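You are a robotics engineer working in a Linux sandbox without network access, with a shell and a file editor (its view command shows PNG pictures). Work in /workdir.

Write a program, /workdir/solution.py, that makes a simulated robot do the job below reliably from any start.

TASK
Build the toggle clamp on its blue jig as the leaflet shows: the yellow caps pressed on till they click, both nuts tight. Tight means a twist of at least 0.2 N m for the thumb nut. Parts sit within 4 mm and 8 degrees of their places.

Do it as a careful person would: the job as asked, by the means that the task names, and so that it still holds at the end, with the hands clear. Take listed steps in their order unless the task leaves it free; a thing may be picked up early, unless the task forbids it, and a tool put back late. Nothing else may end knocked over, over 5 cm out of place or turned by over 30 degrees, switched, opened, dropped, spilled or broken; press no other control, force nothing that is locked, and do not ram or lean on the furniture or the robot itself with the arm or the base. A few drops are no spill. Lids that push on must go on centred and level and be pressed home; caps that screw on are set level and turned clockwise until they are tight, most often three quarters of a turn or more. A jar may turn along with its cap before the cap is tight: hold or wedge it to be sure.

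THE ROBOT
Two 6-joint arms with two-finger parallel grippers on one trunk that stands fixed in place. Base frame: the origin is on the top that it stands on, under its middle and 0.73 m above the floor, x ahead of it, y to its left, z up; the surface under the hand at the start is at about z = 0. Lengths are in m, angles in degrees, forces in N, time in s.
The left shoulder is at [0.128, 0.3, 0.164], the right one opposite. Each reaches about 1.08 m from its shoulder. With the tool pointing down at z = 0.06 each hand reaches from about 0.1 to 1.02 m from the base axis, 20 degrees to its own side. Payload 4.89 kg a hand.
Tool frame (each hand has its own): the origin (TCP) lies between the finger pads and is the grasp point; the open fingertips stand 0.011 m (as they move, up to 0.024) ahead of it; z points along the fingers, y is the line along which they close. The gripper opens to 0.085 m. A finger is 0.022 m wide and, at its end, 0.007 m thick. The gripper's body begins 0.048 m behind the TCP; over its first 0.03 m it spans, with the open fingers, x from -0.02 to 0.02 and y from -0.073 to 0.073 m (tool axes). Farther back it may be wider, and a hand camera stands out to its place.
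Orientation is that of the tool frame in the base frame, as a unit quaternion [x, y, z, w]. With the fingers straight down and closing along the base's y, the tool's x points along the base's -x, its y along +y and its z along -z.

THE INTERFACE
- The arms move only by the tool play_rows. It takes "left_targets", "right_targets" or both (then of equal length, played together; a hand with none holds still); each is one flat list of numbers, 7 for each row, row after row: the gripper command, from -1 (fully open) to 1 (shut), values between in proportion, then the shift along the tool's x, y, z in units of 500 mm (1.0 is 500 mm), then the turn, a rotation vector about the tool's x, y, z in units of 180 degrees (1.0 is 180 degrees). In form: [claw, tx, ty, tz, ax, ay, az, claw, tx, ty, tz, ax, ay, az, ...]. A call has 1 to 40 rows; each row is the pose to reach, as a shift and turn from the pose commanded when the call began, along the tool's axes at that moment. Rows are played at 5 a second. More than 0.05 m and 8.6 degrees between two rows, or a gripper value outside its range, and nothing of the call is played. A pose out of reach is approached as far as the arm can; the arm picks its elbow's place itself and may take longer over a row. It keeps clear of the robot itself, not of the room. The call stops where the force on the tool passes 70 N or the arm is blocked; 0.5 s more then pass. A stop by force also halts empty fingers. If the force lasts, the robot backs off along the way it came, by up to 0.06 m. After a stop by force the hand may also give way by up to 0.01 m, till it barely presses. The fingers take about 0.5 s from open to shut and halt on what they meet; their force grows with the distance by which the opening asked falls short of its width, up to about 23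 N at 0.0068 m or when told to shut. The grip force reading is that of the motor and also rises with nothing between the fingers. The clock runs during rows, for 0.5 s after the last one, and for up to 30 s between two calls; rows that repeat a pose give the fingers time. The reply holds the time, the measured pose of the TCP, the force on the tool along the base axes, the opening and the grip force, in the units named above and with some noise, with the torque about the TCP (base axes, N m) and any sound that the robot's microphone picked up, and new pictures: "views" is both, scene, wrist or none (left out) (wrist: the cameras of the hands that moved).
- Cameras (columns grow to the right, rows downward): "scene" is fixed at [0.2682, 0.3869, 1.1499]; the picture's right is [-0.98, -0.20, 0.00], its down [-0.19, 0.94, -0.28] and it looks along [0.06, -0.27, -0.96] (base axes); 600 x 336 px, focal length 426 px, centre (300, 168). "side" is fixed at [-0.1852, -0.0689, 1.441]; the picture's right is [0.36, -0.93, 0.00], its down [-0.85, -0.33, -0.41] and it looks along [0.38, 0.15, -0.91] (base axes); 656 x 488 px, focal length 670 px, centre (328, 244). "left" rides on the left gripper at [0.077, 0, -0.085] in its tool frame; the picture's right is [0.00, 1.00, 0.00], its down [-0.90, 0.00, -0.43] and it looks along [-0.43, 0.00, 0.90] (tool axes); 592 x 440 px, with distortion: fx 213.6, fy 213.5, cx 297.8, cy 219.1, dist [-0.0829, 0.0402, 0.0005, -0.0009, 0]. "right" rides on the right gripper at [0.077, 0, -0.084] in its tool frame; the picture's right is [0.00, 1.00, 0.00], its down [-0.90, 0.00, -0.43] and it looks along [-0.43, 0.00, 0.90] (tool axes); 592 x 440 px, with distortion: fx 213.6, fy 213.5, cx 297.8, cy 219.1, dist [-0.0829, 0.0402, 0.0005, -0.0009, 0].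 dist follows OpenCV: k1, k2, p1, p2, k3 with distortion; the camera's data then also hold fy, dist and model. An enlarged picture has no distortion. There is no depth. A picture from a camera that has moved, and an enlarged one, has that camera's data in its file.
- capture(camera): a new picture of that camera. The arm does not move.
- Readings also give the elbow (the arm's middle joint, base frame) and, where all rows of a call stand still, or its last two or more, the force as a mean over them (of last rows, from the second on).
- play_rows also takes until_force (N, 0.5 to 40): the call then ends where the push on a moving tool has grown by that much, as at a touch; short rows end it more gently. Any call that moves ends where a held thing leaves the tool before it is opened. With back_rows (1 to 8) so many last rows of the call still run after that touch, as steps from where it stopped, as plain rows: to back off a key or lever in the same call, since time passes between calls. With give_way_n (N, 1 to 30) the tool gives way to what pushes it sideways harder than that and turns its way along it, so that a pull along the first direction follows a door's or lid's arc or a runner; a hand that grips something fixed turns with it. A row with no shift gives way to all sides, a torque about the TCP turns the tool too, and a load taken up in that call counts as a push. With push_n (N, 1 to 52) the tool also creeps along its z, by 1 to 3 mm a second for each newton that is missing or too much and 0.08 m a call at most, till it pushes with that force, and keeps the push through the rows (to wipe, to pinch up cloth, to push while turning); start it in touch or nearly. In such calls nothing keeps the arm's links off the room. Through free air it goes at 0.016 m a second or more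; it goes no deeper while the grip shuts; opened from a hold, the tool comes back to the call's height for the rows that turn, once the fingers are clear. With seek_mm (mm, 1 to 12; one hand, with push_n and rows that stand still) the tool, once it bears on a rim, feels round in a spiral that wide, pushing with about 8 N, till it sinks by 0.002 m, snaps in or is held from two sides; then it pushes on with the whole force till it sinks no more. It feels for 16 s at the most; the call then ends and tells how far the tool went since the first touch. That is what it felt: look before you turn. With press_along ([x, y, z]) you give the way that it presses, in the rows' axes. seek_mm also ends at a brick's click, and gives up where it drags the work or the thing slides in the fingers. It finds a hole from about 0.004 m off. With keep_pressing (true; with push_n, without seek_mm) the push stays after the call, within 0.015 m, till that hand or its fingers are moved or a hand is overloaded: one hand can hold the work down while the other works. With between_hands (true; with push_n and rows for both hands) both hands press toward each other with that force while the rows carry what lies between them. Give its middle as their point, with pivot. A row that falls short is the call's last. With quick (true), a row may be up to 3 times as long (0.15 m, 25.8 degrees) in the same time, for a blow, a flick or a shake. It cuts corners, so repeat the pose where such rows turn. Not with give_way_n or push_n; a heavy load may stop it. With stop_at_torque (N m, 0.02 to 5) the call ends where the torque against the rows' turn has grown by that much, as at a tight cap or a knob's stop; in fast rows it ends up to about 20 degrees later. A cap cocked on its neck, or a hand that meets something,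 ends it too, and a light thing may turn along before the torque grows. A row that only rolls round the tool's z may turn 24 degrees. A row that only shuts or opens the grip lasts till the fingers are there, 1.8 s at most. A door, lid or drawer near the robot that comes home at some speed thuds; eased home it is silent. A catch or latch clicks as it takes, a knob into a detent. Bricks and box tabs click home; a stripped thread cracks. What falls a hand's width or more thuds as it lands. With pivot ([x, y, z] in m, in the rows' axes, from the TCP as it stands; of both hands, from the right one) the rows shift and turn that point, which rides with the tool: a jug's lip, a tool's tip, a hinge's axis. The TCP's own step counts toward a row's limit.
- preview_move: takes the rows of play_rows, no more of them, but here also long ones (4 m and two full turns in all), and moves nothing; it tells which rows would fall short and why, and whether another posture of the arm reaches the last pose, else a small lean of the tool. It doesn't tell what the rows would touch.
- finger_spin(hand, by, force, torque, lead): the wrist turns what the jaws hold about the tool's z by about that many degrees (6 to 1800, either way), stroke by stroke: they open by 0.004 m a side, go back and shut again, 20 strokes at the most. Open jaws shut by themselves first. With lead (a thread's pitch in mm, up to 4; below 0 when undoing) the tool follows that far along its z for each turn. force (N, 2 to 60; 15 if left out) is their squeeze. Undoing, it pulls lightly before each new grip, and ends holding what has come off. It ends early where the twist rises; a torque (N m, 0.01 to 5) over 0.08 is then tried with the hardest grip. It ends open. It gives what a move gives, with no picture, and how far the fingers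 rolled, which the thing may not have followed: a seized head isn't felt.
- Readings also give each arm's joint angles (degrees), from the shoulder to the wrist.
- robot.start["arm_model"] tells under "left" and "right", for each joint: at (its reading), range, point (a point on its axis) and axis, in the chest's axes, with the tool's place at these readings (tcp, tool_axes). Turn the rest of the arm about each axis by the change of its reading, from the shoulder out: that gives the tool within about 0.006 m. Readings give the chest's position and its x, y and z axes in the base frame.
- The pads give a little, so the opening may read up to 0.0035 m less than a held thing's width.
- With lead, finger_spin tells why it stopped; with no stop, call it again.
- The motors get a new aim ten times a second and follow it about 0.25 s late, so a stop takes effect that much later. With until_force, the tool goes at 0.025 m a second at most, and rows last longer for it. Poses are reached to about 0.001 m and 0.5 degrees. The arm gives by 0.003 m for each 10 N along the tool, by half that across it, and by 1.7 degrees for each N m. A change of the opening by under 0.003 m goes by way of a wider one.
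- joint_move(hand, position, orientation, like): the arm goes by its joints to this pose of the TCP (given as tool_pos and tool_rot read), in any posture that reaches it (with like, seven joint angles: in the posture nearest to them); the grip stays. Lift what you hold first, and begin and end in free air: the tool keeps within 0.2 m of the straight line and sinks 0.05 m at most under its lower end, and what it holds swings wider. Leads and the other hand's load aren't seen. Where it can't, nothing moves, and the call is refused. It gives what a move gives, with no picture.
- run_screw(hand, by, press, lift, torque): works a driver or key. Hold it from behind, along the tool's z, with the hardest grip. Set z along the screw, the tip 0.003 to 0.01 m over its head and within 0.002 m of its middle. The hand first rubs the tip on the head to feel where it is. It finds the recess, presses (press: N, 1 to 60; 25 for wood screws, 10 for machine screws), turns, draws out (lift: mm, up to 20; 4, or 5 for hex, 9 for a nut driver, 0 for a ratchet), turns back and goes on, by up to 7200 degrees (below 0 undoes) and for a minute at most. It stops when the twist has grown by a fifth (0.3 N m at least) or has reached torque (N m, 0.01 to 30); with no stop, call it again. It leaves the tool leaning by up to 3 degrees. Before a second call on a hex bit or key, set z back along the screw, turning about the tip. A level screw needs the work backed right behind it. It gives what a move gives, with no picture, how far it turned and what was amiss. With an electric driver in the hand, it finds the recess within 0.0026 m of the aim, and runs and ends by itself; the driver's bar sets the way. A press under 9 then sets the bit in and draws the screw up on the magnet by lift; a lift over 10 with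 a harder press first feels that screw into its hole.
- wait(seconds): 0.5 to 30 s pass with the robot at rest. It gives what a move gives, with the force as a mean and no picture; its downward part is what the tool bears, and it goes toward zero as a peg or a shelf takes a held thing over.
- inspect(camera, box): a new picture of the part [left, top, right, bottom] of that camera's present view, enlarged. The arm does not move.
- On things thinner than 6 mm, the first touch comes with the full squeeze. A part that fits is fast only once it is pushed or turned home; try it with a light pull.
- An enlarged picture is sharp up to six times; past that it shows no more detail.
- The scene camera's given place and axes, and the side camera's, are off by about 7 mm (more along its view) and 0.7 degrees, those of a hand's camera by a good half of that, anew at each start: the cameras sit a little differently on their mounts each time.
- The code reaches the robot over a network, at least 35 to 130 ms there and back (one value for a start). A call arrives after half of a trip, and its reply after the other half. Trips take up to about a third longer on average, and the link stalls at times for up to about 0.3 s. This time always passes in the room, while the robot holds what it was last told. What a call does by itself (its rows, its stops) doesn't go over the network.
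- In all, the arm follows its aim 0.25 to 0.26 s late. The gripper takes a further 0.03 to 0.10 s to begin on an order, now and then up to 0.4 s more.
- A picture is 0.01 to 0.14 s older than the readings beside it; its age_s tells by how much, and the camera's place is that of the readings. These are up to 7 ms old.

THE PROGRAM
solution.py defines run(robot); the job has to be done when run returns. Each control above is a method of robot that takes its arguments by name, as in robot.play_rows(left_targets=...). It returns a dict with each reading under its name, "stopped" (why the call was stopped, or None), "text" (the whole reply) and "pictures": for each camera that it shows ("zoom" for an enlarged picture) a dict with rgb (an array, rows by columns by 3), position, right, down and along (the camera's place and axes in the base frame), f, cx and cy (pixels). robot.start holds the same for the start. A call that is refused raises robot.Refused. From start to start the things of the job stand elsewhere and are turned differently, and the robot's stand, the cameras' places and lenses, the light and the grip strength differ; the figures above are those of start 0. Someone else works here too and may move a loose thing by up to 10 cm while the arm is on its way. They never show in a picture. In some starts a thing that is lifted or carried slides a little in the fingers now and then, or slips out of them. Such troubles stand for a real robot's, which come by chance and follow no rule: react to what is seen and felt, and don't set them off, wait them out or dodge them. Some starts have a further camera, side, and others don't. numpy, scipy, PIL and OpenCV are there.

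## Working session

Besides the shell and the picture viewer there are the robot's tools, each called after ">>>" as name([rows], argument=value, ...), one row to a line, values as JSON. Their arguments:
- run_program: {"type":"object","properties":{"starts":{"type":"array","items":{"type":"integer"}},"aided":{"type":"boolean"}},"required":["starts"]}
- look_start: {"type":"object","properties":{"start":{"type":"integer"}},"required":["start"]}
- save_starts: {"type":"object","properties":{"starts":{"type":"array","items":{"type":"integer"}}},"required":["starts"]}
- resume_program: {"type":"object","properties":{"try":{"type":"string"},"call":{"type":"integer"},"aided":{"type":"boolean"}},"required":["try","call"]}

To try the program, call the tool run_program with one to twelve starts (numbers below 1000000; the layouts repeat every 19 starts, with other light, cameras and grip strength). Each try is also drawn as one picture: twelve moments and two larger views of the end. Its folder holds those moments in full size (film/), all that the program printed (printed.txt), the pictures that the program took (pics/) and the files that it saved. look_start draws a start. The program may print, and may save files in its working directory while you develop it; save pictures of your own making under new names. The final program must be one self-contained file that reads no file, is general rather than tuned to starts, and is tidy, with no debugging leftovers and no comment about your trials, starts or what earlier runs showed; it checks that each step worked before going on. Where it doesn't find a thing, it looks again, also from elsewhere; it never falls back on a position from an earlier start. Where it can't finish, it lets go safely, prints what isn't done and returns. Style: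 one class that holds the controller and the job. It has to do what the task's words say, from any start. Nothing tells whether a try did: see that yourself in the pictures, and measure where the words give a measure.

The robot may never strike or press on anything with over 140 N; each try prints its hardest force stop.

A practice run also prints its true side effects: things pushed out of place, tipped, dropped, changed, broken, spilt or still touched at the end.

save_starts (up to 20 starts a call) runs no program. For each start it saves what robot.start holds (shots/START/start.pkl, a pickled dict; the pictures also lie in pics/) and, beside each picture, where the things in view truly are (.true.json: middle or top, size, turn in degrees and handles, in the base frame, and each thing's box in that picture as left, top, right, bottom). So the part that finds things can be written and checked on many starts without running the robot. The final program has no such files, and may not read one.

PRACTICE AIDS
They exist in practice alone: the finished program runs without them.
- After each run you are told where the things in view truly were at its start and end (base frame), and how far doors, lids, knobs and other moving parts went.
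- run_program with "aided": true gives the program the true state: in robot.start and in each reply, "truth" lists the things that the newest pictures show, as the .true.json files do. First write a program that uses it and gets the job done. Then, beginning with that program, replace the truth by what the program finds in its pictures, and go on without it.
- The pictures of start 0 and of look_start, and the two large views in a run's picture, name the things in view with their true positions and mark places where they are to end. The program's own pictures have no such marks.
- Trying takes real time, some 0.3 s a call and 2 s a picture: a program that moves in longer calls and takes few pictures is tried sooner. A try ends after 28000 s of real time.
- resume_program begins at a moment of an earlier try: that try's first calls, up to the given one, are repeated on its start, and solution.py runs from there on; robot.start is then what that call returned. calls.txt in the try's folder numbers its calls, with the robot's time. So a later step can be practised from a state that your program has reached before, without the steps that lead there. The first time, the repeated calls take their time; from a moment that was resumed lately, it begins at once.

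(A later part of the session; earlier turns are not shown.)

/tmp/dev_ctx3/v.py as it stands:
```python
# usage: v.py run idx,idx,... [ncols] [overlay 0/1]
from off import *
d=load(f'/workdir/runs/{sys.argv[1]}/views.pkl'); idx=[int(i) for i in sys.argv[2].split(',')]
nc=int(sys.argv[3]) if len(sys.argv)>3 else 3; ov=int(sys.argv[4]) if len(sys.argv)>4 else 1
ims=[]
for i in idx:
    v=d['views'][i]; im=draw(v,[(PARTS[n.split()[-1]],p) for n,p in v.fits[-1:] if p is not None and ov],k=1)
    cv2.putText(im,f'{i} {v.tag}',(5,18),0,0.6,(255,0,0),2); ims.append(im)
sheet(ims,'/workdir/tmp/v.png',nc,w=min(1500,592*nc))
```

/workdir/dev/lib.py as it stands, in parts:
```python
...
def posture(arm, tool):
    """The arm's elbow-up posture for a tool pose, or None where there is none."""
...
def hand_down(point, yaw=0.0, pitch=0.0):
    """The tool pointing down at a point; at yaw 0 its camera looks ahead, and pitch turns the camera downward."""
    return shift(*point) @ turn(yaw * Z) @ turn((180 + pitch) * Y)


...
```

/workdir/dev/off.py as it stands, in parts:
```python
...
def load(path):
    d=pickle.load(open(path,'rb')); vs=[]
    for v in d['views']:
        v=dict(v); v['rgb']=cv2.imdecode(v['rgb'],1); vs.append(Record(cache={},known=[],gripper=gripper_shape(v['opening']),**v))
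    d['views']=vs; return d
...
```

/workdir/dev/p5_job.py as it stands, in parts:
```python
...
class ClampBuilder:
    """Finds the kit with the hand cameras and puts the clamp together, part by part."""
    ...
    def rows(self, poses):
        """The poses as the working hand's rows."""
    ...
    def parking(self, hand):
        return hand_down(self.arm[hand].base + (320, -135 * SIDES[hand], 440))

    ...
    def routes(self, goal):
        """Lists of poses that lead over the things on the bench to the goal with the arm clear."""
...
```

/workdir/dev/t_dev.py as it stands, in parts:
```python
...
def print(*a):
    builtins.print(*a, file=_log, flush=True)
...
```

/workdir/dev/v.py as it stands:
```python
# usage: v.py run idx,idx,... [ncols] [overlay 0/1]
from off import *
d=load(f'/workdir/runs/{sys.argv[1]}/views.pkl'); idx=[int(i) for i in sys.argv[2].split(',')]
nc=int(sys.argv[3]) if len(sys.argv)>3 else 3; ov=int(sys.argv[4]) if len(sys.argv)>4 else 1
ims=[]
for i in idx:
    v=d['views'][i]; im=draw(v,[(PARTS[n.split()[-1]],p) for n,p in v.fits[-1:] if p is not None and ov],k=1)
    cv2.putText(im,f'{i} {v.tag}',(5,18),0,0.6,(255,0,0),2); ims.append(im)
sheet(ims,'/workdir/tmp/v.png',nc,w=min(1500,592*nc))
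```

```bash
cd /workdir; for s in 38 39 47 48 52 53; do echo "=== $s"; dev/lg2 022 $s | grep -v "^\[.*==\|grasp.*fits True.*True$\|spin 900 False\|spin 360 False\|^ None\|^ [a-z].*\[" | cut -c1-130; grep -c "SOUND.*snap" runs/022_start$s/log.txt; done
```

```text
=== 38
 [79] fit v16 pick foot 1 [296.7 333. 32.1] y-127.3 t0.4 0.64 [0.64 0.67] [0. -0.01 1. ]
 [123] grasp link right fits False cost 21.7 yaw 152 lean 30 w 7.6 True
 [134] PUT DOWN link [282.1 379.7 25.4] y-60.2 t0
 [164] fit v31 pick handle 1 [426.1 -274.6 17.3] y178.4 t0.5 0.68 [0.75 0.88] [-0.01 0. 1. ]
 [216] STOP play_rows stopped in row 3 (right hand): it sank and bears again, or is held from two sides; the commanded pose is now
 [269] STOP play_rows stopped in row 11 (right hand): the torque grew by the amount asked; the commanded pose is now the measured 
 [271] wring True
 [274] screwed left nut True [0.47 -0.95 0.3 ]
 [292] STOP play_rows stopped in row 3 (right hand): it sank and bears again, or is held from two sides; the commanded pose is now
 [303] spin 900 True 11 [312.8 25. 88.1] w 37.1
 [307] STOP play_rows stopped in row 3 (right hand): the torque grew by the amount asked; the commanded pose is now the measured o
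 [309] wring True
 [312] screwed right nut True [-0.87 -0.62 0.41]
The clamp is built: both caps clicked, both nuts are tight.
end 316 790.4 1383 cpu 137
2
=== 39
 [60] fit v16 pick foot 1 [179.7 133.9 28.4] y-60.4 t6.5 0.69 [0.75 0.63] [0.06 0.09 0.99]
 [83] fit v20 pick arm 1 [322. 387. 24.8] y-127.9 t0.2 0.68 [0.68 0.71] [-0. -0. 1.]
 [123] fit v28 pick handle 1 [532.4 -248.9 17.3] y-95.2 t1.1 0.67 [0.69 0.85] [-0.01 0.02 1. ]
 [194] STOP play_rows stopped in row 3 (left hand): it sank and bears again, or is held from two sides; the commanded pose is now 
 [224] spin 900 True 1 [312.6 98.7 88.6] w 37.8
 [228] STOP play_rows stopped in row 3 (left hand): the torque grew by the amount asked; the commanded pose is now the measured on
 [230] wring True
 [233] screwed left nut True [0.49 0.26 0.46]
 [238] fit v50 examine right nut 1 [330.8 -321.3 8.3] y7.5 t20.7 0.93 [0.94] [0.05 0.35 0.94]
 [241] fit v51 pick right nut 1 [330.8 -320.7 9.6] y15.3 t21.3 0.84 [0.9 0.78] [0.11 0.35 0.93]
 [260] spin 900 True 11 [312.6 23.7 88.2] w 37.6
 [264] STOP play_rows stopped in row 3 (right hand): the torque grew by the amount asked; the commanded pose is now the measured o
 [266] wring True
 [269] screwed right nut True [0.11 0.4 0.28]
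The clamp is built: both caps clicked, both nuts are tight.
end 271 757.8 1292 cpu 96
2
=== 47
 [95] fit v20 pick arm 1 [456.5 245. 25.5] y99.7 t0.6 0.69 [0.64 0.73] [0. 0.01 1. ]
 [113] fit v23 examine link 1 [557.3 46.7 20.3] y-72.3 t12 0.84 [0.84] [-0.07 -0.2 0.98]
 [116] fit v24 pick link 1 [557.3 46.6 20.4] y-72.3 t12 0.42 [0.85 0. ] [-0.07 -0.2 0.98]
 [139] grasp link left fits False cost 35.7 yaw -150 lean 44 w 18 True
 [148] PUT DOWN link [463.2 239.9 25.4] y-89.8 t0
 [170] STOP play_rows stopped in row 3 (left hand): it sank and bears again, or is held from two sides; the commanded pose is now 
 [237] fit v47 examine strap 13 [175.5 28.7 14.8] y161.6 t156.8 0.49 [0.49] [-0.09 0.38 -0.92]
 [288] STOP play_rows stopped in row 10 (left hand): the torque grew by the amount asked; the commanded pose is now the measured o
 [290] wring True
 [293] screwed left nut True [0.08 -1.14 -0.14]
 [320] STOP play_rows stopped in row 18 (left hand): the torque grew by the amount asked; the commanded pose is now the measured o
 [322] wring True
 [325] screwed right nut True [-0.06 -1.27 -0.08]
The clamp is built: both caps clicked, both nuts are tight.
end 328 850 1360 cpu 166
2
=== 48
 [85] fit v19 examine arm 1 [414. 263.5 25.4] y117.4 t0.3 0.69 [0.69] [-0. 0.01 1. ]
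 [89] fit v20 pick arm 1 [413.8 263.2 25.3] y117.2 t0.5 0.63 [0.66 0.62] [0.01 -0.01 1. ]
 [107] fit v23 examine link 1 [150.9 -22.3 22.1] y64.1 t15.4 0.80 [0.81] [0.12 -0.24 0.96]
 [110] fit v24 pick link 1 [151.1 -22.3 22.4] y64.3 t14.9 0.78 [0.74 0.83] [0.11 -0.23 0.97]
 [114] grasp link right fits False cost 22.8 yaw 3 lean 30 w 7.6 True
 [123] PUT DOWN link [232.9 -199.8 25.3] y60.3 t0
 [135] STOP play_rows stopped in row 7 (right hand): the held thing left the tool; the commanded pose is now the measured one
 [138] fit v28 examine link 13 [244.9 -201.5 25.5] y55.1 t0.4 0.87 [0.87] [0. 0.01 1. ]
 NO PLAN right cap [249.3 -368.9 6.3] y-13.6 t0.2
 NO PLAN right cap [249.3 -368.9 6.3] y-13.6 t0.2
 NO PLAN right cap [249.3 -368.9 6.3] y-13.6 t0.2
 NO PLAN right cap [249.3 -369.1 6.3] y166.3 t0.2
 NO PLAN right cap [249.3 -369.1 6.3] y166.3 t0.2
 NO PLAN right cap [249.3 -369.1 6.3] y166.3 t0.2
 NO PLAN right cap [249.4 -369.1 6.3] y165.7 t0.2
 NO PLAN right cap [249.4 -369.1 6.3] y165.7 t0.2
 NO PLAN right cap [249.4 -369.1 6.3] y165.7 t0.2
 NO PLAN right cap [249.5 -369. 5.8] y168.2 t0.2
 NO PLAN right cap [249.5 -369. 5.8] y168.2 t0.2
 NO PLAN right cap [249.5 -369. 5.8] y168.2 t0.2
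 [252] STOP play_rows stopped in row 7 (left hand): the held thing left the tool; the commanded pose is now the measured one
 [304] spin 900 True 2 [263.6 49.6 88.5] w 37.5
 [308] STOP play_rows stopped in row 3 (left hand): the torque grew by the amount asked; the commanded pose is now the measured on
 [310] wring True
 [313] screwed left nut True [0.08 -0.46 0.38]
 [344] STOP play_rows stopped in row 11 (left hand): the torque grew by the amount asked; the commanded pose is now the measured o
 [346] wring True
 [349] screwed right nut True [-0.2 -0.67 -0.26]
The clamp is built: both caps clicked, both nuts are tight.
end 352 921 1590 cpu 254
2
=== 52
 [74] fit v19 examine arm 1 [435.5 216.4 24.7] y-1.2 t0.1 0.69 [0.69] [0. 0. 1.]
 [97] fit v24 pick link 1 [179.1 236.3 15.8] y150.3 t1.2 0.69 [0.54 0.84] [-0.02 -0. 1. ]
 [101] grasp link left fits False cost 19.4 yaw 30 lean 14 w 7.8 True
 [104] load v25 False 0.18 [0. 0. 0.] [0. 0. 0.] w 7.8
 [110] PUT DOWN link [283.7 220.1 25.3] y149.8 t0
 [127] STOP play_rows stopped in row 3 (left hand): it sank and bears again, or is held from two sides; the commanded pose is now 
 [128] insert link False calls 3 [1.24 0.15 19.54] [-1, -0.3, 0.6]
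 [135] STOP play_rows stopped in row 3 (left hand): it sank and bears again, or is held from two sides; the commanded pose is now 
 [175] grasp left cap left fits True cost 3.3 yaw 27 lean 0 w 85.1 False
 [227] fit v46 examine strap 13 [540.9 -9.8 15. ] y-154.6 t21.1 0.60 [0.6] [0.1 0.34 0.93]
 [258] grasp left nut left fits False cost 21.5 yaw -147 lean 30 w 25.7 True
 [267] PUT DOWN left nut [282.3 -249.9 17. ] y179.7 t0
 [292] spin 900 True 11 [313.4 -0.8 88.3] w 37.9
 [296] STOP play_rows stopped in row 3 (left hand): the torque grew by the amount asked; the commanded pose is now the measured on
 [298] wring True
 [301] screwed left nut True [-0.76 -0.91 0.09]
 [314] grasp right nut left fits False cost 21.6 yaw 172 lean 30 w 25.2 True
 [323] PUT DOWN right nut [282. -339.9 17. ] y180 t0
 [349] spin 900 True 31 [312.8 -75.1 88.5] w 37.8
 [353] STOP play_rows stopped in row 2 (left hand): the torque grew by the amount asked; the commanded pose is now the measured on
 [355] wring True
 [358] screwed right nut True [-1.03 -0.58 0.03]
The clamp is built: both caps clicked, both nuts are tight.
end 363 903.9 1454 cpu 160
2
=== 53
 [58] fit v15 examine foot 1 [232.6 363.6 28.9] y5.5 t14.2 0.68 [0.69] [-0.03 -0.24 0.97]
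 [62] fit v16 pick foot 1 [232.7 363.8 29.2] y5.5 t14.3 0.70 [0.66 0.75] [-0.03 -0.25 0.97]
 [78] fit v19 examine arm 13 [300.7 224.7 24.3] y-8.2 t0.6 0.64 [0.65] [0. 0.01 1. ]
 [81] fit v20 examine arm 25 [300.3 224.7 25. ] y-8.3 t0.3 0.61 [0.64 0.58] [0. 0.01 1. ]
 [84] fit v21 pick arm 1 [300.4 224.6 25. ] y-8.3 t0.2 0.63 [0.63 0.57 0.71] [0. 0. 1.]
 [168] fit v37 examine right cap 1 [543.5 -104.5 7.7] y-90.2 t87.7 0.76 [0.76] [0.01 -1. 0.04]
 [172] fit v38 pick right cap 1 [543.5 -104.4 8.1] y-90.7 t87.7 0.82 [0.76 0.89] [0.18 -0.98 0.04]
 [176] grasp right cap right fits False cost 29.7 yaw 180 lean 11 w 15.7 True
 [187] PUT DOWN right cap [463. -220. 16.3] y-0.1 t0
 [216] fit v45 pick strap 1 [176.5 -250.7 8.6] y49.5 t4.5 0.69 [0.78 0.59] [-0. 0.08 1. ]
 [245] travel failed right [312.74 0.11 104.15] -180 [336.2 -377.5 37.2] prev(row 26: joint 6 at its end (1 is at the shoulder); s
 [256] PUT DOWN left nut [342.9 -340. 17. ] y150 t0
 [281] spin 900 True 2 [313.6 -1. 88.4] w 37.4
 [287] wring False
 [288] spin 900 True 55 [313.4 -0.5 88.3] w 37.7
 [294] wring False
 [295] spin 900 True 273 [314.2 -0.7 87.3] w 38
 [299] STOP play_rows stopped in row 2 (right hand): the torque grew by the amount asked; the commanded pose is now the measured o
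 [301] wring True
 [304] screwed left nut True [0.36 -0.76 -0.65]
 NOT AS HELD [-2.13 -0.07 20.38] 1.3164460436596348
 [330] PUT DOWN right nut [312.9 -250. 17. ] y-0 t0
 [356] STOP play_rows stopped in row 11 (left hand): the torque grew by the amount asked; the commanded pose is now the measured o
 [358] wring True
 [361] screwed right nut True [-0.09 -0.62 0.12]
The clamp is built: both caps clicked, both nuts are tight.
end 364 1030.6 1732 cpu 222
2
```

View /workdir/runs/022_start53/film.png

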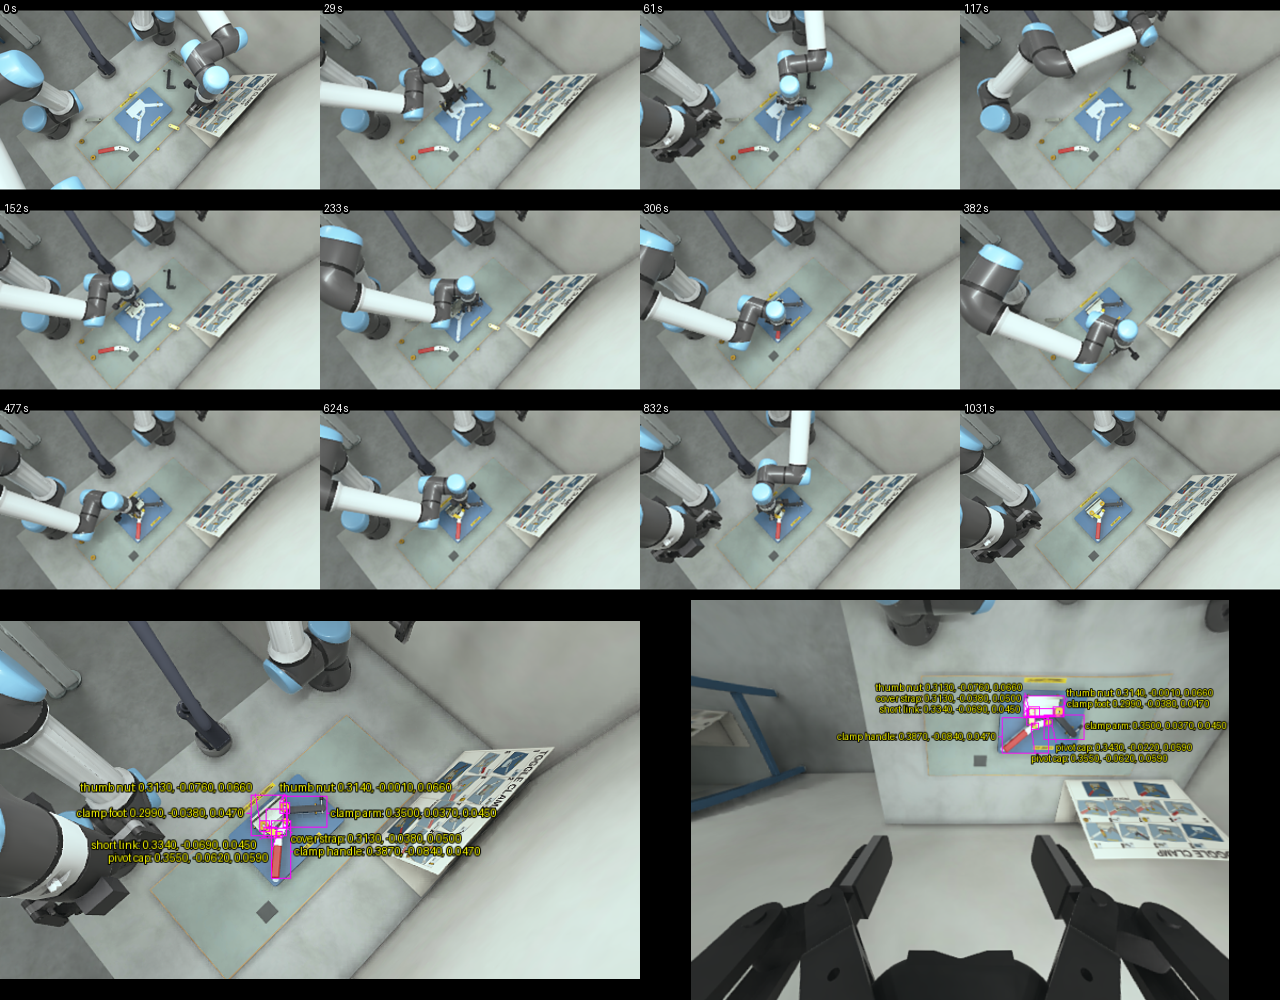

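```bash
cd /workdir; sed -n '/== right cap/,/== strap/p' runs/022_start48/log.txt | grep -v SOUND | cut -c1-150; echo; sed -n '/== left nut/,/== right nut/p' runs/022_start53/log.txt | grep -v SOUND | cut -c1-170; echo;  sed -n '/== link/,/== handle/p;/== left cap/,/== right cap/p' runs/022_start52/log.txt | grep -v SOUND | cut -c1-200
```

```text
[199] t=364.5 real=708 == right cap
   [208] fit v40 examine right cap 1 [ 249.5 -368.9    5.9] y-13.6 t0.2 0.93 [0.93] [0. 0. 1.]
   NO PLAN right cap [ 249.3 -368.9    6.3] y-13.6 t0.2
   NO PLAN right cap [ 249.3 -368.9    6.3] y-13.6 t0.2
   NO PLAN right cap [ 249.3 -368.9    6.3] y-13.6 t0.2
   [211] fit v41 examine right cap 1 [ 249.3 -368.9    5.8] y166.3 t0.2 0.95 [0.95] [-0. -0.  1.]
   NO PLAN right cap [ 249.3 -369.1    6.3] y166.3 t0.2
   NO PLAN right cap [ 249.3 -369.1    6.3] y166.3 t0.2
   NO PLAN right cap [ 249.3 -369.1    6.3] y166.3 t0.2
   [214] fit v42 examine right cap 1 [ 249.3 -368.9    5.8] y165.7 t0.2 0.96 [0.96] [-0. -0.  1.]
   NO PLAN right cap [ 249.4 -369.1    6.3] y165.7 t0.2
   NO PLAN right cap [ 249.4 -369.1    6.3] y165.7 t0.2
   NO PLAN right cap [ 249.4 -369.1    6.3] y165.7 t0.2
   [217] fit v43 examine right cap 1 [ 249.4 -368.9    5.6] y158.5 t0.2 0.95 [0.96] [-0. -0.  1.]
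   [220] fit v44 pick right cap 1 [ 249.5 -369.     5.8] y168.2 t0.2 0.94 [0.95 0.95] [-0. -0.  1.]
   NO PLAN right cap [ 249.5 -369.     5.8] y168.2 t0.2
   NO PLAN right cap [ 249.5 -369.     5.8] y168.2 t0.2
   NO PLAN right cap [ 249.5 -369.     5.8] y168.2 t0.2
   [223] fit v45 examine right cap 1 [ 249.3 -368.9    5.8] y-8.3 t0.2 0.95 [0.95] [-0.  0.  1.]
   [226] fit v46 pick right cap 1 [ 249.5 -369.3    6.7] y172.8 t0.3 0.89 [0.89 0.89] [-0.  0.  1.]
   [230] grasp right cap left fits True cost 6.2 yaw 83 lean 0 w 15.9 True
   [233] load v47 True 0.74 [-0.69 -0.19  0.95] [ 0.06 -0.17  0.4 ] w 15.9
   [235] insert right cap True calls 1 [-0.65 -0.07  1.04] [-1.5, -0.5, 1.8]
   [240] verified v48+0 right cap True apart 0.6 [0.91] [-0.49 -0.25 -0.  ]
[240] t=440.5 real=821 == strap

[231] t=480.1 real=842 == left nut
   [235] fit v48 examine left nut 1 [ 337.3 -377.8   17.1] y177.1 t0.8 0.80 [0.8] [-0.01 -0.    1.  ]
   [238] fit v49 pick left nut 1 [ 336.9 -377.9   16.4] y177.8 t0.5 0.72 [0.78 0.69] [-0.01  0.    1.  ]
   [242] grasp left nut right fits True cost 1.6 yaw 178 lean 0 w 25.4 True
   [245] travel failed right [312.74   0.11 104.15] -180 [ 336.2 -377.5   37.2] prev(row 26: joint 6 at its end (1 is at the shoulder); short by 0.004 m and 49.0 degrees
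   [248] load v50 True 0.86 [-0.22  0.02 -0.04] [ 0.21 -0.65 -0.16] w 25.4
   [256] PUT DOWN left nut [ 342.9 -340.    17. ] y150.0 t0.0
   [259] fit v51 examine left nut 1 [ 343.3 -339.8   16.6] y148.2 t0.3 0.89 [0.89] [0. 0. 1.]
   [262] fit v52 pick left nut 1 [ 343.6 -339.7   15.9] y-30.2 t0.4 0.85 [0.87 0.91] [0.01 0.   1.  ]
   [266] grasp left nut right fits True cost 1.7 yaw 60 lean 0 w 25.3 True
   [269] load v53 True 0.89 [ 0.13 -0.06 -0.57] [-1.5   0.46 -0.01] w 25.3
   [271] insert left nut True calls 1 [-0.06  0.19  6.98] [0.0, 0.9, 0.0]
   [272] spin 360 False 360.0 [312.1  -0.8  91.1] w 38.7
   [275] spin 900 False 900.0 [314.1  -1.2  92.7] w 37.4
   [278] spin 900 False 900.0 [313.6  -0.4  91.4] w 37.4
   [281] spin 900 True 2.0 [313.6  -1.   88.4] w 37.4
       None [0.03, -0.01, 0.1] [-1.2, 0.5, 0.0] 75.4 24.9
       None [0.02, -0.02, 0.25] [1.0, -0.6, 0.6] 36.0 24.9
       None [-0.01, -0.01, 0.01] [-0.2, 0.3, 1.4] 35.4 38.0
       None [0.0, 0.0, 0.0] [-0.3, 0.2, 0.1] 75.2 38.0
   [287] wring False
   [288] spin 900 True 55.0 [313.4  -0.5  88.3] w 37.7
       None [0.0, -0.06, 0.04] [0.0, -0.1, 0.0] 74.4 24.7
       None [-0.05, -0.04, 0.26] [2.5, -1.9, 0.4] 34.8 24.7
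       None [-0.01, 0.03, 0.01] [0.3, 0.3, 0.0] 34.8 38.199999999999996
       None [0.0, 0.02, -0.02] [0.6, 0.8, 0.1] 74.6 38.199999999999996
   [294] wring False
   [295] spin 900 True 273.0 [314.2  -0.7  87.3] w 38.0
       None [0.05, 0.0, 0.04] [-0.2, -0.8, 1.2] -180.0 24.6
   [299] STOP play_rows stopped in row 2 (right hand): the torque grew by the amount asked; the commanded pose is now the measured one
       stopped in row 2 (right hand): the torque grew by the amount asked; the commanded pose is now the measured one [-0.02, -0.01, 0.06] [-0.8, -0.4, -0.1] 178.7 24.6
       None [-0.01, 0.03, -0.01] [-0.3, 0.6, 0.3] 178.7 37.5
       None [-0.05, -0.04, 0.01] [-0.3, -1.2, -0.5] 179.7 37.5
   [301] wring True
   [304] screwed left nut True [ 0.36 -0.76 -0.65]
[304] t=798.5 real=1374 == right nut

[91] t=175.5 real=334 == link
   [94] fit v23 examine link 1 [178.9 236.5  15.7] y150.6 t1.2 0.86 [0.86] [-0.02 -0.    1.  ]
   [97] fit v24 pick link 1 [179.1 236.3  15.8] y150.3 t1.2 0.69 [0.54 0.84] [-0.02 -0.    1.  ]
   [101] grasp link left fits False cost 19.4 yaw 30 lean 14 w 7.8 True
   [104] load v25 False 0.18 [0. 0. 0.] [0. 0. 0.] w 7.8
   [110] PUT DOWN link [283.7 220.1  25.3] y149.8 t0.0
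   [113] fit v26 examine link 1 [285.2 220.4  25.3] y149.5 t0.2 0.85 [0.85] [-0. -0.  1.]
   [116] fit v27 pick link 1 [285.  220.7  25.7] y149.4 t0.7 0.76 [0.71 0.81] [-0.01  0.01  1.  ]
   [120] grasp link left fits True cost 6.6 yaw -103 lean 1 w 18.0 True
   [124] load v28 True 0.61 [-0.67 -0.34  0.58] [-0.17 -1.03  0.17] w 18.0
   [127] SEEK .0] | the left tool went since the first touch: [0.0008, -0.0001, -0.0057] | chest position: [-0.0, 0.0002, 0.1639] | chest axes: [[1.0, 0.0, 0.0], [0.0, 1.0, 0.0], [0.0, 0.0, 1.0]] | st
   [127] STOP play_rows stopped in row 3 (left hand): it sank and bears again, or is held from two sides; the commanded pose is now th
   [128] insert link False calls 3 [ 1.24  0.15 19.54] [-1.0, -0.3, 0.6]
   [132] load v29 True 0.76 [-0.01  0.12  1.68] [ 1.2   5.   -0.14] w 18.0
   [135] SEEK 0.0] | the left tool went since the first touch: [0.0001, -0.0008, -0.025] | chest position: [-0.0, 0.0002, 0.1639] | chest axes: [[1.0, 0.0, 0.0], [0.0, 1.0, 0.0], [0.0, 0.0, 1.0]] | st
   [135] STOP play_rows stopped in row 3 (left hand): it sank and bears again, or is held from two sides; the commanded pose is now th
   [136] insert link True calls 3 [-0.06 -0.67  0.02] [-0.8, 0.8, 1.0]
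   [140] verified v30+0 link True apart 0.7 [0.86] [-0.02 -0.3   0.  ]
[140] t=269.1 real=497 == handle
[162] t=308.3 real=544 == left cap
   [165] fit v35 examine left cap 1 [ 303.3 -324.8   15.6] y-4.0 t0.4 0.91 [0.92] [0.   0.01 1.  ]
   [168] fit v36 pick left cap 1 [ 303.1 -325.1   16.1] y-2.8 t0.2 0.90 [0.9  0.91] [0. 0. 1.]
   [175] grasp left cap left fits True cost 3.3 yaw 27 lean 0 w 85.1 False
   [185] fit v38 examine left cap 1 [ 358.2 -373.7   15.5] y-5.0 t0.4 0.90 [0.9] [ 0.   -0.01  1.  ]
   [188] fit v39 pick left cap 1 [ 358.2 -373.9   14.9] y-6.1 t0.4 0.80 [0.85 0.87] [ 0.   -0.01  1.  ]
   [192] grasp left cap left fits True cost 4.0 yaw -66 lean 0 w 16.0 True
   [195] load v40 True 0.77 [-0.71 -0.37 -1.69] [-0.11 -0.1  -0.08] w 15.5
   [197] insert left cap True calls 1 [ 0.83 -1.18 -0.02] [-1.6, -0.8, 0.8]
   [202] verified v41+0 left cap True apart 0.6 [0.92] [ 0.34 -0.48  0.  ]
[202] t=363.2 real=611 == right cap
```

```bash
cd /workdir; for s in 38 39 47 48 52; do echo == $s; grep -B6 "\] wring" runs/022_start$s/log.txt | grep -v "STOP\|^--" | sed 's/stopped in row \([0-9]*\).*measured one/row\1/' | cut -c1-100| grep -v "spin 900 False" ; done; grep -h SOUND runs/022_*/log.txt | sed 's/.*SOUND//' | sort | uniq -c | cut -c1-150; ls runs/022_start53; sed -n 280,300p runs/022_start53/calls.txt | cut -c1-200
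```

```text
== 38
       None [-0.03, -0.03, 0.0] [-0.2, -1.2, -0.5] 0.3 24.2
       row11 [-0.03, 0.01, -0.04] [0.2, 0.2, 0.1] -20.5 24.2
       None [0.0, 0.02, 0.04] [-0.1, 0.0, 0.0] -20.3 38.5
       None [-0.03, 0.01, -0.02] [0.4, 0.5, 0.2] 0.8 38.5
   [271] wring True
   [303] spin 900 True 11.0 [312.8  25.   88.1] w 37.1
       None [0.02, -0.03, -0.04] [3.0, -1.1, 0.2] -82.7 24.1
       row3 [-0.02, -0.01, -0.16] [0.3, -0.5, 0.6] -84.5 24.1
       None [0.02, 0.02, -0.02] [0.3, 0.2, 0.7] -83.8 37.3
       None [0.0, -0.03, 0.03] [0.6, 0.0, -0.3] -82.5 37.3
   [309] wring True
== 39
   [224] spin 900 True 1.0 [312.6  98.7  88.6] w 37.8
       None [0.03, 0.01, 0.02] [0.2, 0.3, 1.4] -16.2 24.299999999999997
       row3 [-0.12, 0.09, -0.04] [-1.8, 0.4, 1.3] -17.9 24.299999999999997
       None [-0.01, -0.03, -0.02] [0.6, -0.1, -0.3] -17.9 38.5
       None [0.01, -0.01, 0.03] [-0.8, -0.1, 0.4] -16.3 38.5
   [230] wring True
   [260] spin 900 True 11.0 [312.6  23.7  88.2] w 37.6
       None [0.02, -0.01, 0.02] [0.0, -0.3, 0.5] 36.6 24.400000000000002
       row3 [-0.01, 0.02, -0.09] [1.3, -0.7, 0.2] 34.8 24.400000000000002
       None [0.01, 0.03, 0.01] [0.3, -0.2, 0.3] 34.8 37.6
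       None [-0.02, -0.03, -0.01] [1.0, -0.6, 0.0] 36.7 37.6
   [266] wring True
== 47
       None [0.04, -0.01, 0.02] [-0.2, 1.0, 0.2] 179.4 24.400000000000002
       row10 [-0.02, 0.0, -0.02] [0.1, 0.1, 0.3] 161.5 24.400000000000002
       None [0.02, 0.02, 0.01] [-0.5, -0.4, 0.1] 161.5 38.5
       None [0.02, 0.0, 0.0] [-0.4, 0.2, -0.3] 179.5 38.5
   [290] wring True
       None [0.04, 0.03, -0.01] [-0.2, 1.2, -0.6] -179.2 25.2
       row18 [0.0, 0.04, -0.22] [1.2, 0.5, -0.3] 147.4 24.1
       None [0.0, -0.03, -0.01] [0.8, -0.4, 0.4] 147.4 38.699999999999996
       None [0.01, -0.03, 0.01] [0.5, 0.1, -0.3] -179.1 38.699999999999996
   [322] wring True
== 48
   [304] spin 900 True 2.0 [263.6  49.6  88.5] w 37.5
       None [-0.01, 0.02, 0.05] [-1.5, 1.7, 1.5] -41.7 24.400000000000002
       row3 [0.02, -0.06, -0.05] [1.1, 0.1, 0.8] -44.8 24.400000000000002
       None [-0.01, -0.01, 0.02] [0.2, 0.0, 0.0] -44.8 37.900000000000006
       None [0.01, 0.01, 0.02] [-0.2, 0.0, -1.0] -41.5 37.900000000000006
   [310] wring True
       None [-0.05, 0.0, 0.0] [0.3, -1.1, 0.9] -29.9 24.400000000000002
       row11 [-0.01, -0.01, -0.08] [0.4, 0.3, -0.5] -48.7 24.400000000000002
       None [-0.01, 0.01, -0.03] [0.1, -0.4, -0.2] -48.6 38.4
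       None [0.01, -0.01, 0.04] [-0.5, -0.7, 0.3] -29.5 38.4
   [346] wring True
== 52
   [292] spin 900 True 11.0 [313.4  -0.8  88.3] w 37.9
       None [0.02, 0.07, 0.02] [0.7, 1.2, 0.5] -52.0 24.1
       row3 [-0.04, -0.01, -0.13] [-0.6, 0.6, 0.1] -53.0 24.1
       None [0.01, -0.01, 0.03] [-0.4, 0.5, -0.1] -53.0 38.6
       None [0.02, -0.01, -0.01] [0.0, -0.3, -0.1] -51.8 38.6
   [298] wring True
   [349] spin 900 True 31.0 [312.8 -75.1  88.5] w 37.8
       None [0.03, -0.04, 0.03] [2.5, 0.6, 0.2] -65.2 25.3
       row2 [-0.05, 0.03, -0.11] [0.4, -0.4, -1.2] -65.9 25.3
       None [0.02, -0.01, 0.01] [-0.2, -0.7, -0.4] -65.9 37.8
       None [0.01, 0.04, 0.03] [-0.4, 0.2, -0.5] -65.1 37.8
   [355] wring True
     12  heard: snap
calls.txt
film
film.png
log.txt
pics
printed.txt
solution.py
views.pkl
280 684.3 s play_rows
281 703.5 s finger_spin
282 703.6 s inspect
283 704.5 s play_rows
284 705.5 s play_rows
285 711.0 s play_rows
286 712.0 s play_rows
287 713.8 s play_rows
288 727.9 s finger_spin
289 728.0 s inspect
290 728.9 s play_rows
291 729.9 s play_rows
292 735.3 s play_rows
293 736.7 s play_rows
294 738.5 s play_rows
295 789.7 s finger_spin
296 789.8 s inspect
297 790.7 s play_rows
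298 791.7 s play_rows
299 792.8 s play_rows
300 793.8 s play_rows
```

```bash
cd /workdir; python3 -c "
import pickle
s=pickle.load(open('shots/15/start.pkl','rb')); print(s['arm_model']['right']['range'], s['arm_model']['right']['at'], s['right_finger_force'])"; sed -n '/== link/,/== handle/p' runs/022_start47/log.txt | grep -v SOUND | cut -c1-160; grep -h "travel failed" runs/0{18,19,21,22}_*/log.txt | cut -c1-200; cd dev;  OMP_NUM_THREADS=1 python3 v.py 022_start47 23,24,25,26 4 1
```

```text
[[-170.0, 170.0], [-95.0, 112.0], [0.0, 0.0], [2.0, 164.0], [-66.0, 273.0], [-170.0, 170.0], [-175.0, 175.0]] [-0.63, -10.0, 0.0, 100.85, 90.9, 89.94, -0.64] 0.0
[110] t=190.9 real=356 == link
   [113] fit v23 examine link 1 [557.3  46.7  20.3] y-72.3 t12.0 0.84 [0.84] [-0.07 -0.2   0.98]
   [116] fit v24 pick link 1 [557.3  46.6  20.4] y-72.3 t12.0 0.42 [0.85 0.  ] [-0.07 -0.2   0.98]
   [122] fit v26 examine link 1 [594.8  96.7  15.2] y-77.3 t0.2 0.87 [0.87] [ 0. -0.  1.]
   [127] fit v27 pick link 1 [594.7  96.8  14.8] y-77.2 t0.2 0.86 [0.86 0.88] [ 0. -0.  1.]
   [132] fit v28 pick link 1 [594.6  96.8  15.6] y-77.2 t0.6 0.74 [0.48 0.89 0.84] [-0.   -0.01  1.  ]
   [135] fit v29 pick link 1 [594.5  96.7  15.9] y-77.1 t0.8 0.87 [0.88 0.84 0.87] [-0.01 -0.01  1.  ]
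   [139] grasp link left fits False cost 35.7 yaw -150 lean 44 w 18.0 True
   [142] load v30 True 0.81 [-0.39 -0.01  1.04] [-0.2   0.92 -0.03] w 18.0
   [148] PUT DOWN link [463.2 239.9  25.4] y-89.8 t0.0
   [153] fit v31 examine link 1 [460.9 239.3  25. ] y-90.1 t0.2 0.86 [0.87] [ 0. -0.  1.]
   [158] fit v32 pick link 1 [461.1 239.2  25.6] y-90.1 t0.4 0.83 [0.77 0.89] [ 0.01 -0.    1.  ]
   [162] grasp link left fits True cost 6.0 yaw 17 lean 0 w 17.8 True
   [167] load v33 True 0.79 [-0.36  0.02  0.89] [-0.13 -0.65  0.11] w 17.8
   [170] SEEK 0.0] | the left tool went since the first touch: [0.0028, -0.0001, -0.0397] | chest position: [0.0001, -0.0, 0.164] | chest axes: [[1.0, 0.0, 0.0]
   [170] STOP play_rows stopped in row 3 (left hand): it sank and bears again, or is held from two sides; the commanded pose is now th
   [171] insert link True calls 3 [-0.23 -0.05 -0.52] [0.4, 0.8, 3.8]
   [175] verified v34+0 link True apart 0.4 [0.89] [-0.54 -0.25 -0.  ]
[175] t=345.2 real=576 == handle
   [41] travel failed left [347.9  110.38 290.  ] 90 [350.4 111.  290.2] play
   [170] travel failed right [224.95 290.38 145.99] -81 [220.4 290.4 149.6] play
   [73] travel failed right [196.27 274.09 176.53] -74 [ 379.6 -284.8  604.6] prev(row 35: the arm would meet the other arm; short by 0.007 m and 0.0 degrees
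   [92] travel failed right [274.   -45.44  73.45] 90 [275.7 -45.9  70. ] play
   [223] travel failed right [  81.85 -174.89   80.83] -30 [ 100.4 -190.   107.7] prev(row 36: the arm would meet the robot's body; short by 0.009 m and 0.0 degrees
   [226] travel failed right [  81.86 -174.88   80.83] -60 [ 100.4 -190.   107.7] prev(row 39: the arm would meet the robot's body; short by 0.007 m and 0.0 degrees
   [229] travel failed right [  81.84 -174.91   80.83] 0 [ 100.4 -190.   107.7] prev(row 32: the arm would meet the robot's body; short by 0.008 m and 0.0 degrees
   [232] travel failed right [  81.88 -174.87   80.83] -90 [ 100.4 -190.   107.7] prev(row 22: the arm would meet the robot's body; short by 0.009 m and 0.0 degrees
   [235] travel failed right [  81.85 -174.93   80.83] 30 [ 100.4 -190.   107.7] prev(row 32: the arm would meet the robot's body; short by 0.008 m and 0.0 degrees
   [238] travel failed right [  81.86 -174.95   80.83] 60 [ 100.4 -190.   107.7] prev(row 32: the arm would meet the robot's body; short by 0.008 m and 0.0 degrees
   [241] travel failed right [  81.92 -174.89   80.83] -150 [ 100.4 -190.   107.7] prev(row 36: the arm would meet the robot's body; short by 0.009 m and 0.0 degrees
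   [244] travel failed right [  81.88 -174.95   80.83] 90 [ 100.4 -190.   107.7] prev(row 32: the arm would meet the robot's body; short by 0.008 m and 0.0 degrees
   [247] travel failed right [  81.92 -174.91   80.83] 180 [ 100.4 -190.   107.7] prev(row 32: the arm would meet the robot's body; short by 0.008 m and 0.0 degrees
   [250] travel failed right [  81.9  -174.95   80.83] 120 [ 100.4 -190.   107.7] prev(row 32: the arm would meet the robot's body; short by 0.008 m and 0.0 degrees
   [253] travel failed right [  81.91 -174.93   80.83] 150 [ 100.4 -190.   107.7] prev(row 32: the arm would meet the robot's body; short by 0.008 m and 0.0 degrees
   [78] travel failed left [277.33 347.92  98.38] 53 [298.8 330.8 183.8] prev(row 29: the arm would meet the robot's body; short by 0.003 m and 0.0 degrees
   [96] travel failed right [274.21  62.63  72.28] 90 [274.7  65.2  73.3] play
   [171] travel failed right [301.49 393.46  73.  ] 150 [299.2 395.   70.7] play
   [175] travel failed right [301.56 363.46  73.  ] 150 [301.4 363.   76.4] play
   [200] travel failed right [348.29 222.95 270.61] -64 [345.6 225.7 271. ] play
   [407] travel failed right [222.75  79.26 159.43] -100 [221.2  81.5 159. ] play
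   [77] travel failed right [195.83 274.34 175.94] -73 [ 380.3 -284.4  602.7] prev(row 35: the arm would meet the other arm; short by 0.011 m and 0.0 degrees
   [162] travel failed right [297.49 186.35  53.48] 166 [296.8 188.4  56.5] play
   [175] travel failed right [  81.48 -174.89   80.86] 86 [  85.9 -152.5  109.9] prev(row 26: the arm would meet the robot's body; short by 0.007 m and 0.0 degrees
   [178] travel failed right [  81.46 -174.88   80.86] 56 [  85.9 -152.5  109.9] prev(row 26: the arm would meet the robot's body; short by 0.007 m and 0.0 degrees
   [181] travel failed right [  81.5  -174.88   80.86] 116 [  85.9 -152.5  109.9] prev(row 26: the arm would meet the robot's body; short by 0.007 m and 0.0 degrees
   [184] travel failed right [  81.45 -174.87   80.86] 26 [  85.9 -152.5  109.9] prev(row 26: the arm would meet the robot's body; short by 0.007 m and 0.0 degrees
   [187] travel failed right [  81.52 -174.87   80.86] 146 [  85.9 -152.5  109.9] prev(row 26: the arm would meet the robot's body; short by 0.007 m and 0.0 degrees
   [190] travel failed right [  81.45 -174.85   80.86] -4 [  85.9 -152.5  109.9] prev(row 26: the arm would meet the robot's body; short by 0.007 m and 0.0 degrees
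   [193] travel failed right [  81.52 -174.85   80.86] 176 [  85.9 -152.5  109.9] prev(row 26: the arm would meet the robot's body; short by 0.007 m and 0.0 degrees
   [196] travel failed right [  81.45 -174.83   80.86] -34 [  85.9 -152.5  109.9] prev(row 30: the arm would meet the robot's body; short by 0.007 m and 0.0 degrees
   [199] travel failed right [  81.52 -174.83   80.86] -154 [  85.9 -152.5  109.9] prev(row 29: the arm would meet the robot's body; short by 0.006 m and 0.0 degrees
   [202] travel failed right [  81.47 -174.81   80.86] -64 [  85.9 -152.5  109.9] prev(row 34: the arm would meet the robot's body; short by 0.007 m and 0.0 degrees
   [205] travel failed right [  81.49 -174.81   80.86] -94 [  85.9 -152.5  109.9] prev(row 38: the arm would meet the robot's body; short by 0.007 m and 0.0 degrees
   [307] travel failed right [ 220.21 -243.3    90.83] 59 [ 237.9 -228.5  117.8] prev(row 19: the arm would meet the robot's body; short by 0.005 m and 0.0 degrees
   [310] travel failed right [ 220.23 -243.31   90.83] 89 [ 237.9 -228.5  117.8] prev(row 19: the arm would meet the robot's body; short by 0.005 m and 0.0 degrees
   [313] travel failed right [ 220.2  -243.25   90.83] -31 [ 237.9 -228.5  117.8] prev(row 28: the arm would meet the robot's body; short by 0.006 m and 0.0 degrees
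   [316] travel failed right [ 220.25 -243.3    90.83] 119 [ 237.9 -228.5  117.8] prev(row 19: the arm would meet the robot's body; short by 0.005 m and 0.0 degrees
   [319] travel failed right [ 220.21 -243.23   90.83] -61 [ 237.9 -228.5  117.8] prev(row 31: the arm would meet the robot's body; short by 0.006 m and 0.0 degrees
   [322] travel failed right [ 220.26 -243.29   90.83] 149 [ 237.9 -228.5  117.8] prev(row 20: the arm would meet the robot's body; short by 0.003 m and 0.0 degrees
   [325] travel failed right [ 220.23 -243.23   90.83] -91 [ 237.9 -228.5  117.8] prev(row 35: the arm would meet the robot's body; short by 0.005 m and 0.0 degrees
   [328] travel failed right [ 220.27 -243.27   90.83] 179 [ 237.9 -228.5  117.8] prev(row 24: the arm would meet the robot's body; short by 0.003 m and 0.0 degrees
   [331] travel failed right [ 220.25 -243.23   90.83] -121 [ 237.9 -228.5  117.8] prev(row 39: the arm would meet the robot's body; short by 0.003 m and 0.0 degrees
   [334] travel failed right [ 220.27 -243.25   90.83] -151 [ 237.9 -228.5  117.8] prev(row 22: the arm would meet the robot's body; short by 0.005 m and 0.0 degrees
   [245] travel failed right [312.74   0.11 104.15] -180 [ 336.2 -377.5   37.2] prev(row 26: joint 6 at its end (1 is at the shoulder); short by 0.004 m and 49.0 degrees
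```

View /workdir/tmp/v.png

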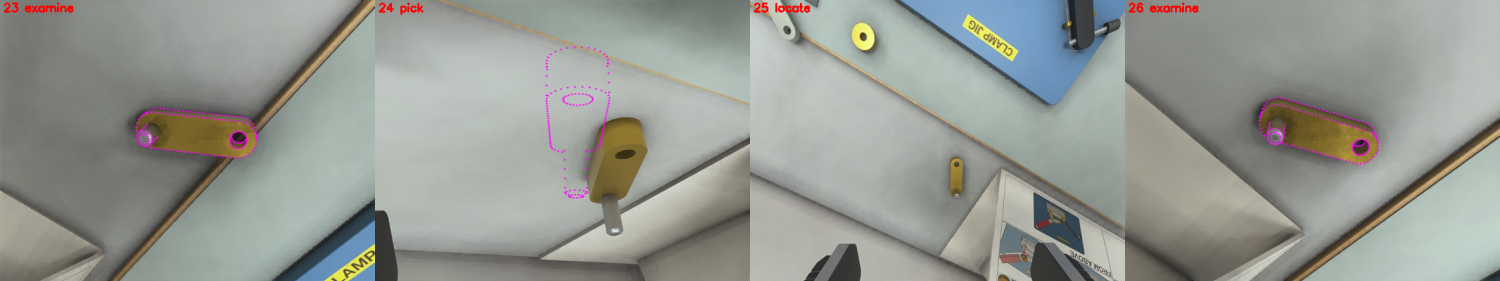

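```bash
cd /workdir/dev; cat > o_r.py <<'E'
from off import *
d=load('../runs/022_start53/views.pkl'); b=ClampBuilder(Record(start={**d['start'],**{k:v for k,v in pickle.load(open('../shots/15/start.pkl','rb')).items() if k not in d['start']}}))
v=d['views'][49]
for n,t in b.named.items(): t.pose=v.state[n]
b.hand='right'; b.aim['left']=b.parking('left'); b.aim['right']=hand_down((336.2,-377.5,37.2),178)
goal=hand_down((312.74,0.11,104.15),-180)
for poses in itertools.islice(b.routes(goal),3):
    print(len(poses),[round(posture(b.arm['right'],p).roll) for p in poses])
    r=np.array(b.rows(poses[::-1 - len(poses) // 40][::-1])['right_targets']).reshape(-1,7); print((r[:,6]*180).round().astype(int).tolist())
E
python3 o_r.py
```

```text
48 [162, 162, 156, 150, 143, 137, 131, 124, 118, 111, 105, 99, 92, 86, 79, 73, 66, 60, 54, 47, 41, 34, 28, 21, 14, 8, 1, -5, -12, -18, -25, -31, -38, -44, -51, -58, -64, -71, -77, -84, -91, -97, -104, -110, -117, -124, -130, -137]
[0, -16, -31, -47, -63, -79, -94, -110, -126, -142, -157, -173, -189, -205, -220, -236, -252, -268, -283, -299, -315, -331, -346, -2]
48 [162, 162, 156, 150, 143, 137, 131, 125, 118, 112, 106, 99, 93, 86, 80, 74, 67, 61, 54, 48, 41, 35, 28, 22, 15, 9, 2, -4, -11, -18, -24, -31, -37, -44, -51, -57, -64, -70, -77, -84, -90, -97, -104, -110, -117, -124, -130, -137]
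[0, -16, -32, -47, -63, -79, -95, -111, -127, -142, -158, -174, -190, -205, -221, -237, -252, -268, -284, -299, -315, -331, -346, -2]
48 [162, 162, 155, 148, 142, 135, 128, 121, 114, 107, 100, 93, 86, 79, 73, 66, 59, 52, 45, 38, 31, 24, 17, 10, 3, -4, -11, -18, -25, -32, -39, -46, -53, -60, -68, -75, -80, -85, -90, -95, -100, -106, -111, -116, -121, -126, -132, -137]
[0, -16, -32, -48, -64, -80, -96, -112, -128, -144, -160, -176, -192, -208, -224, -240, -256, -272, -287, -302, -317, -332, -347, -2]
```

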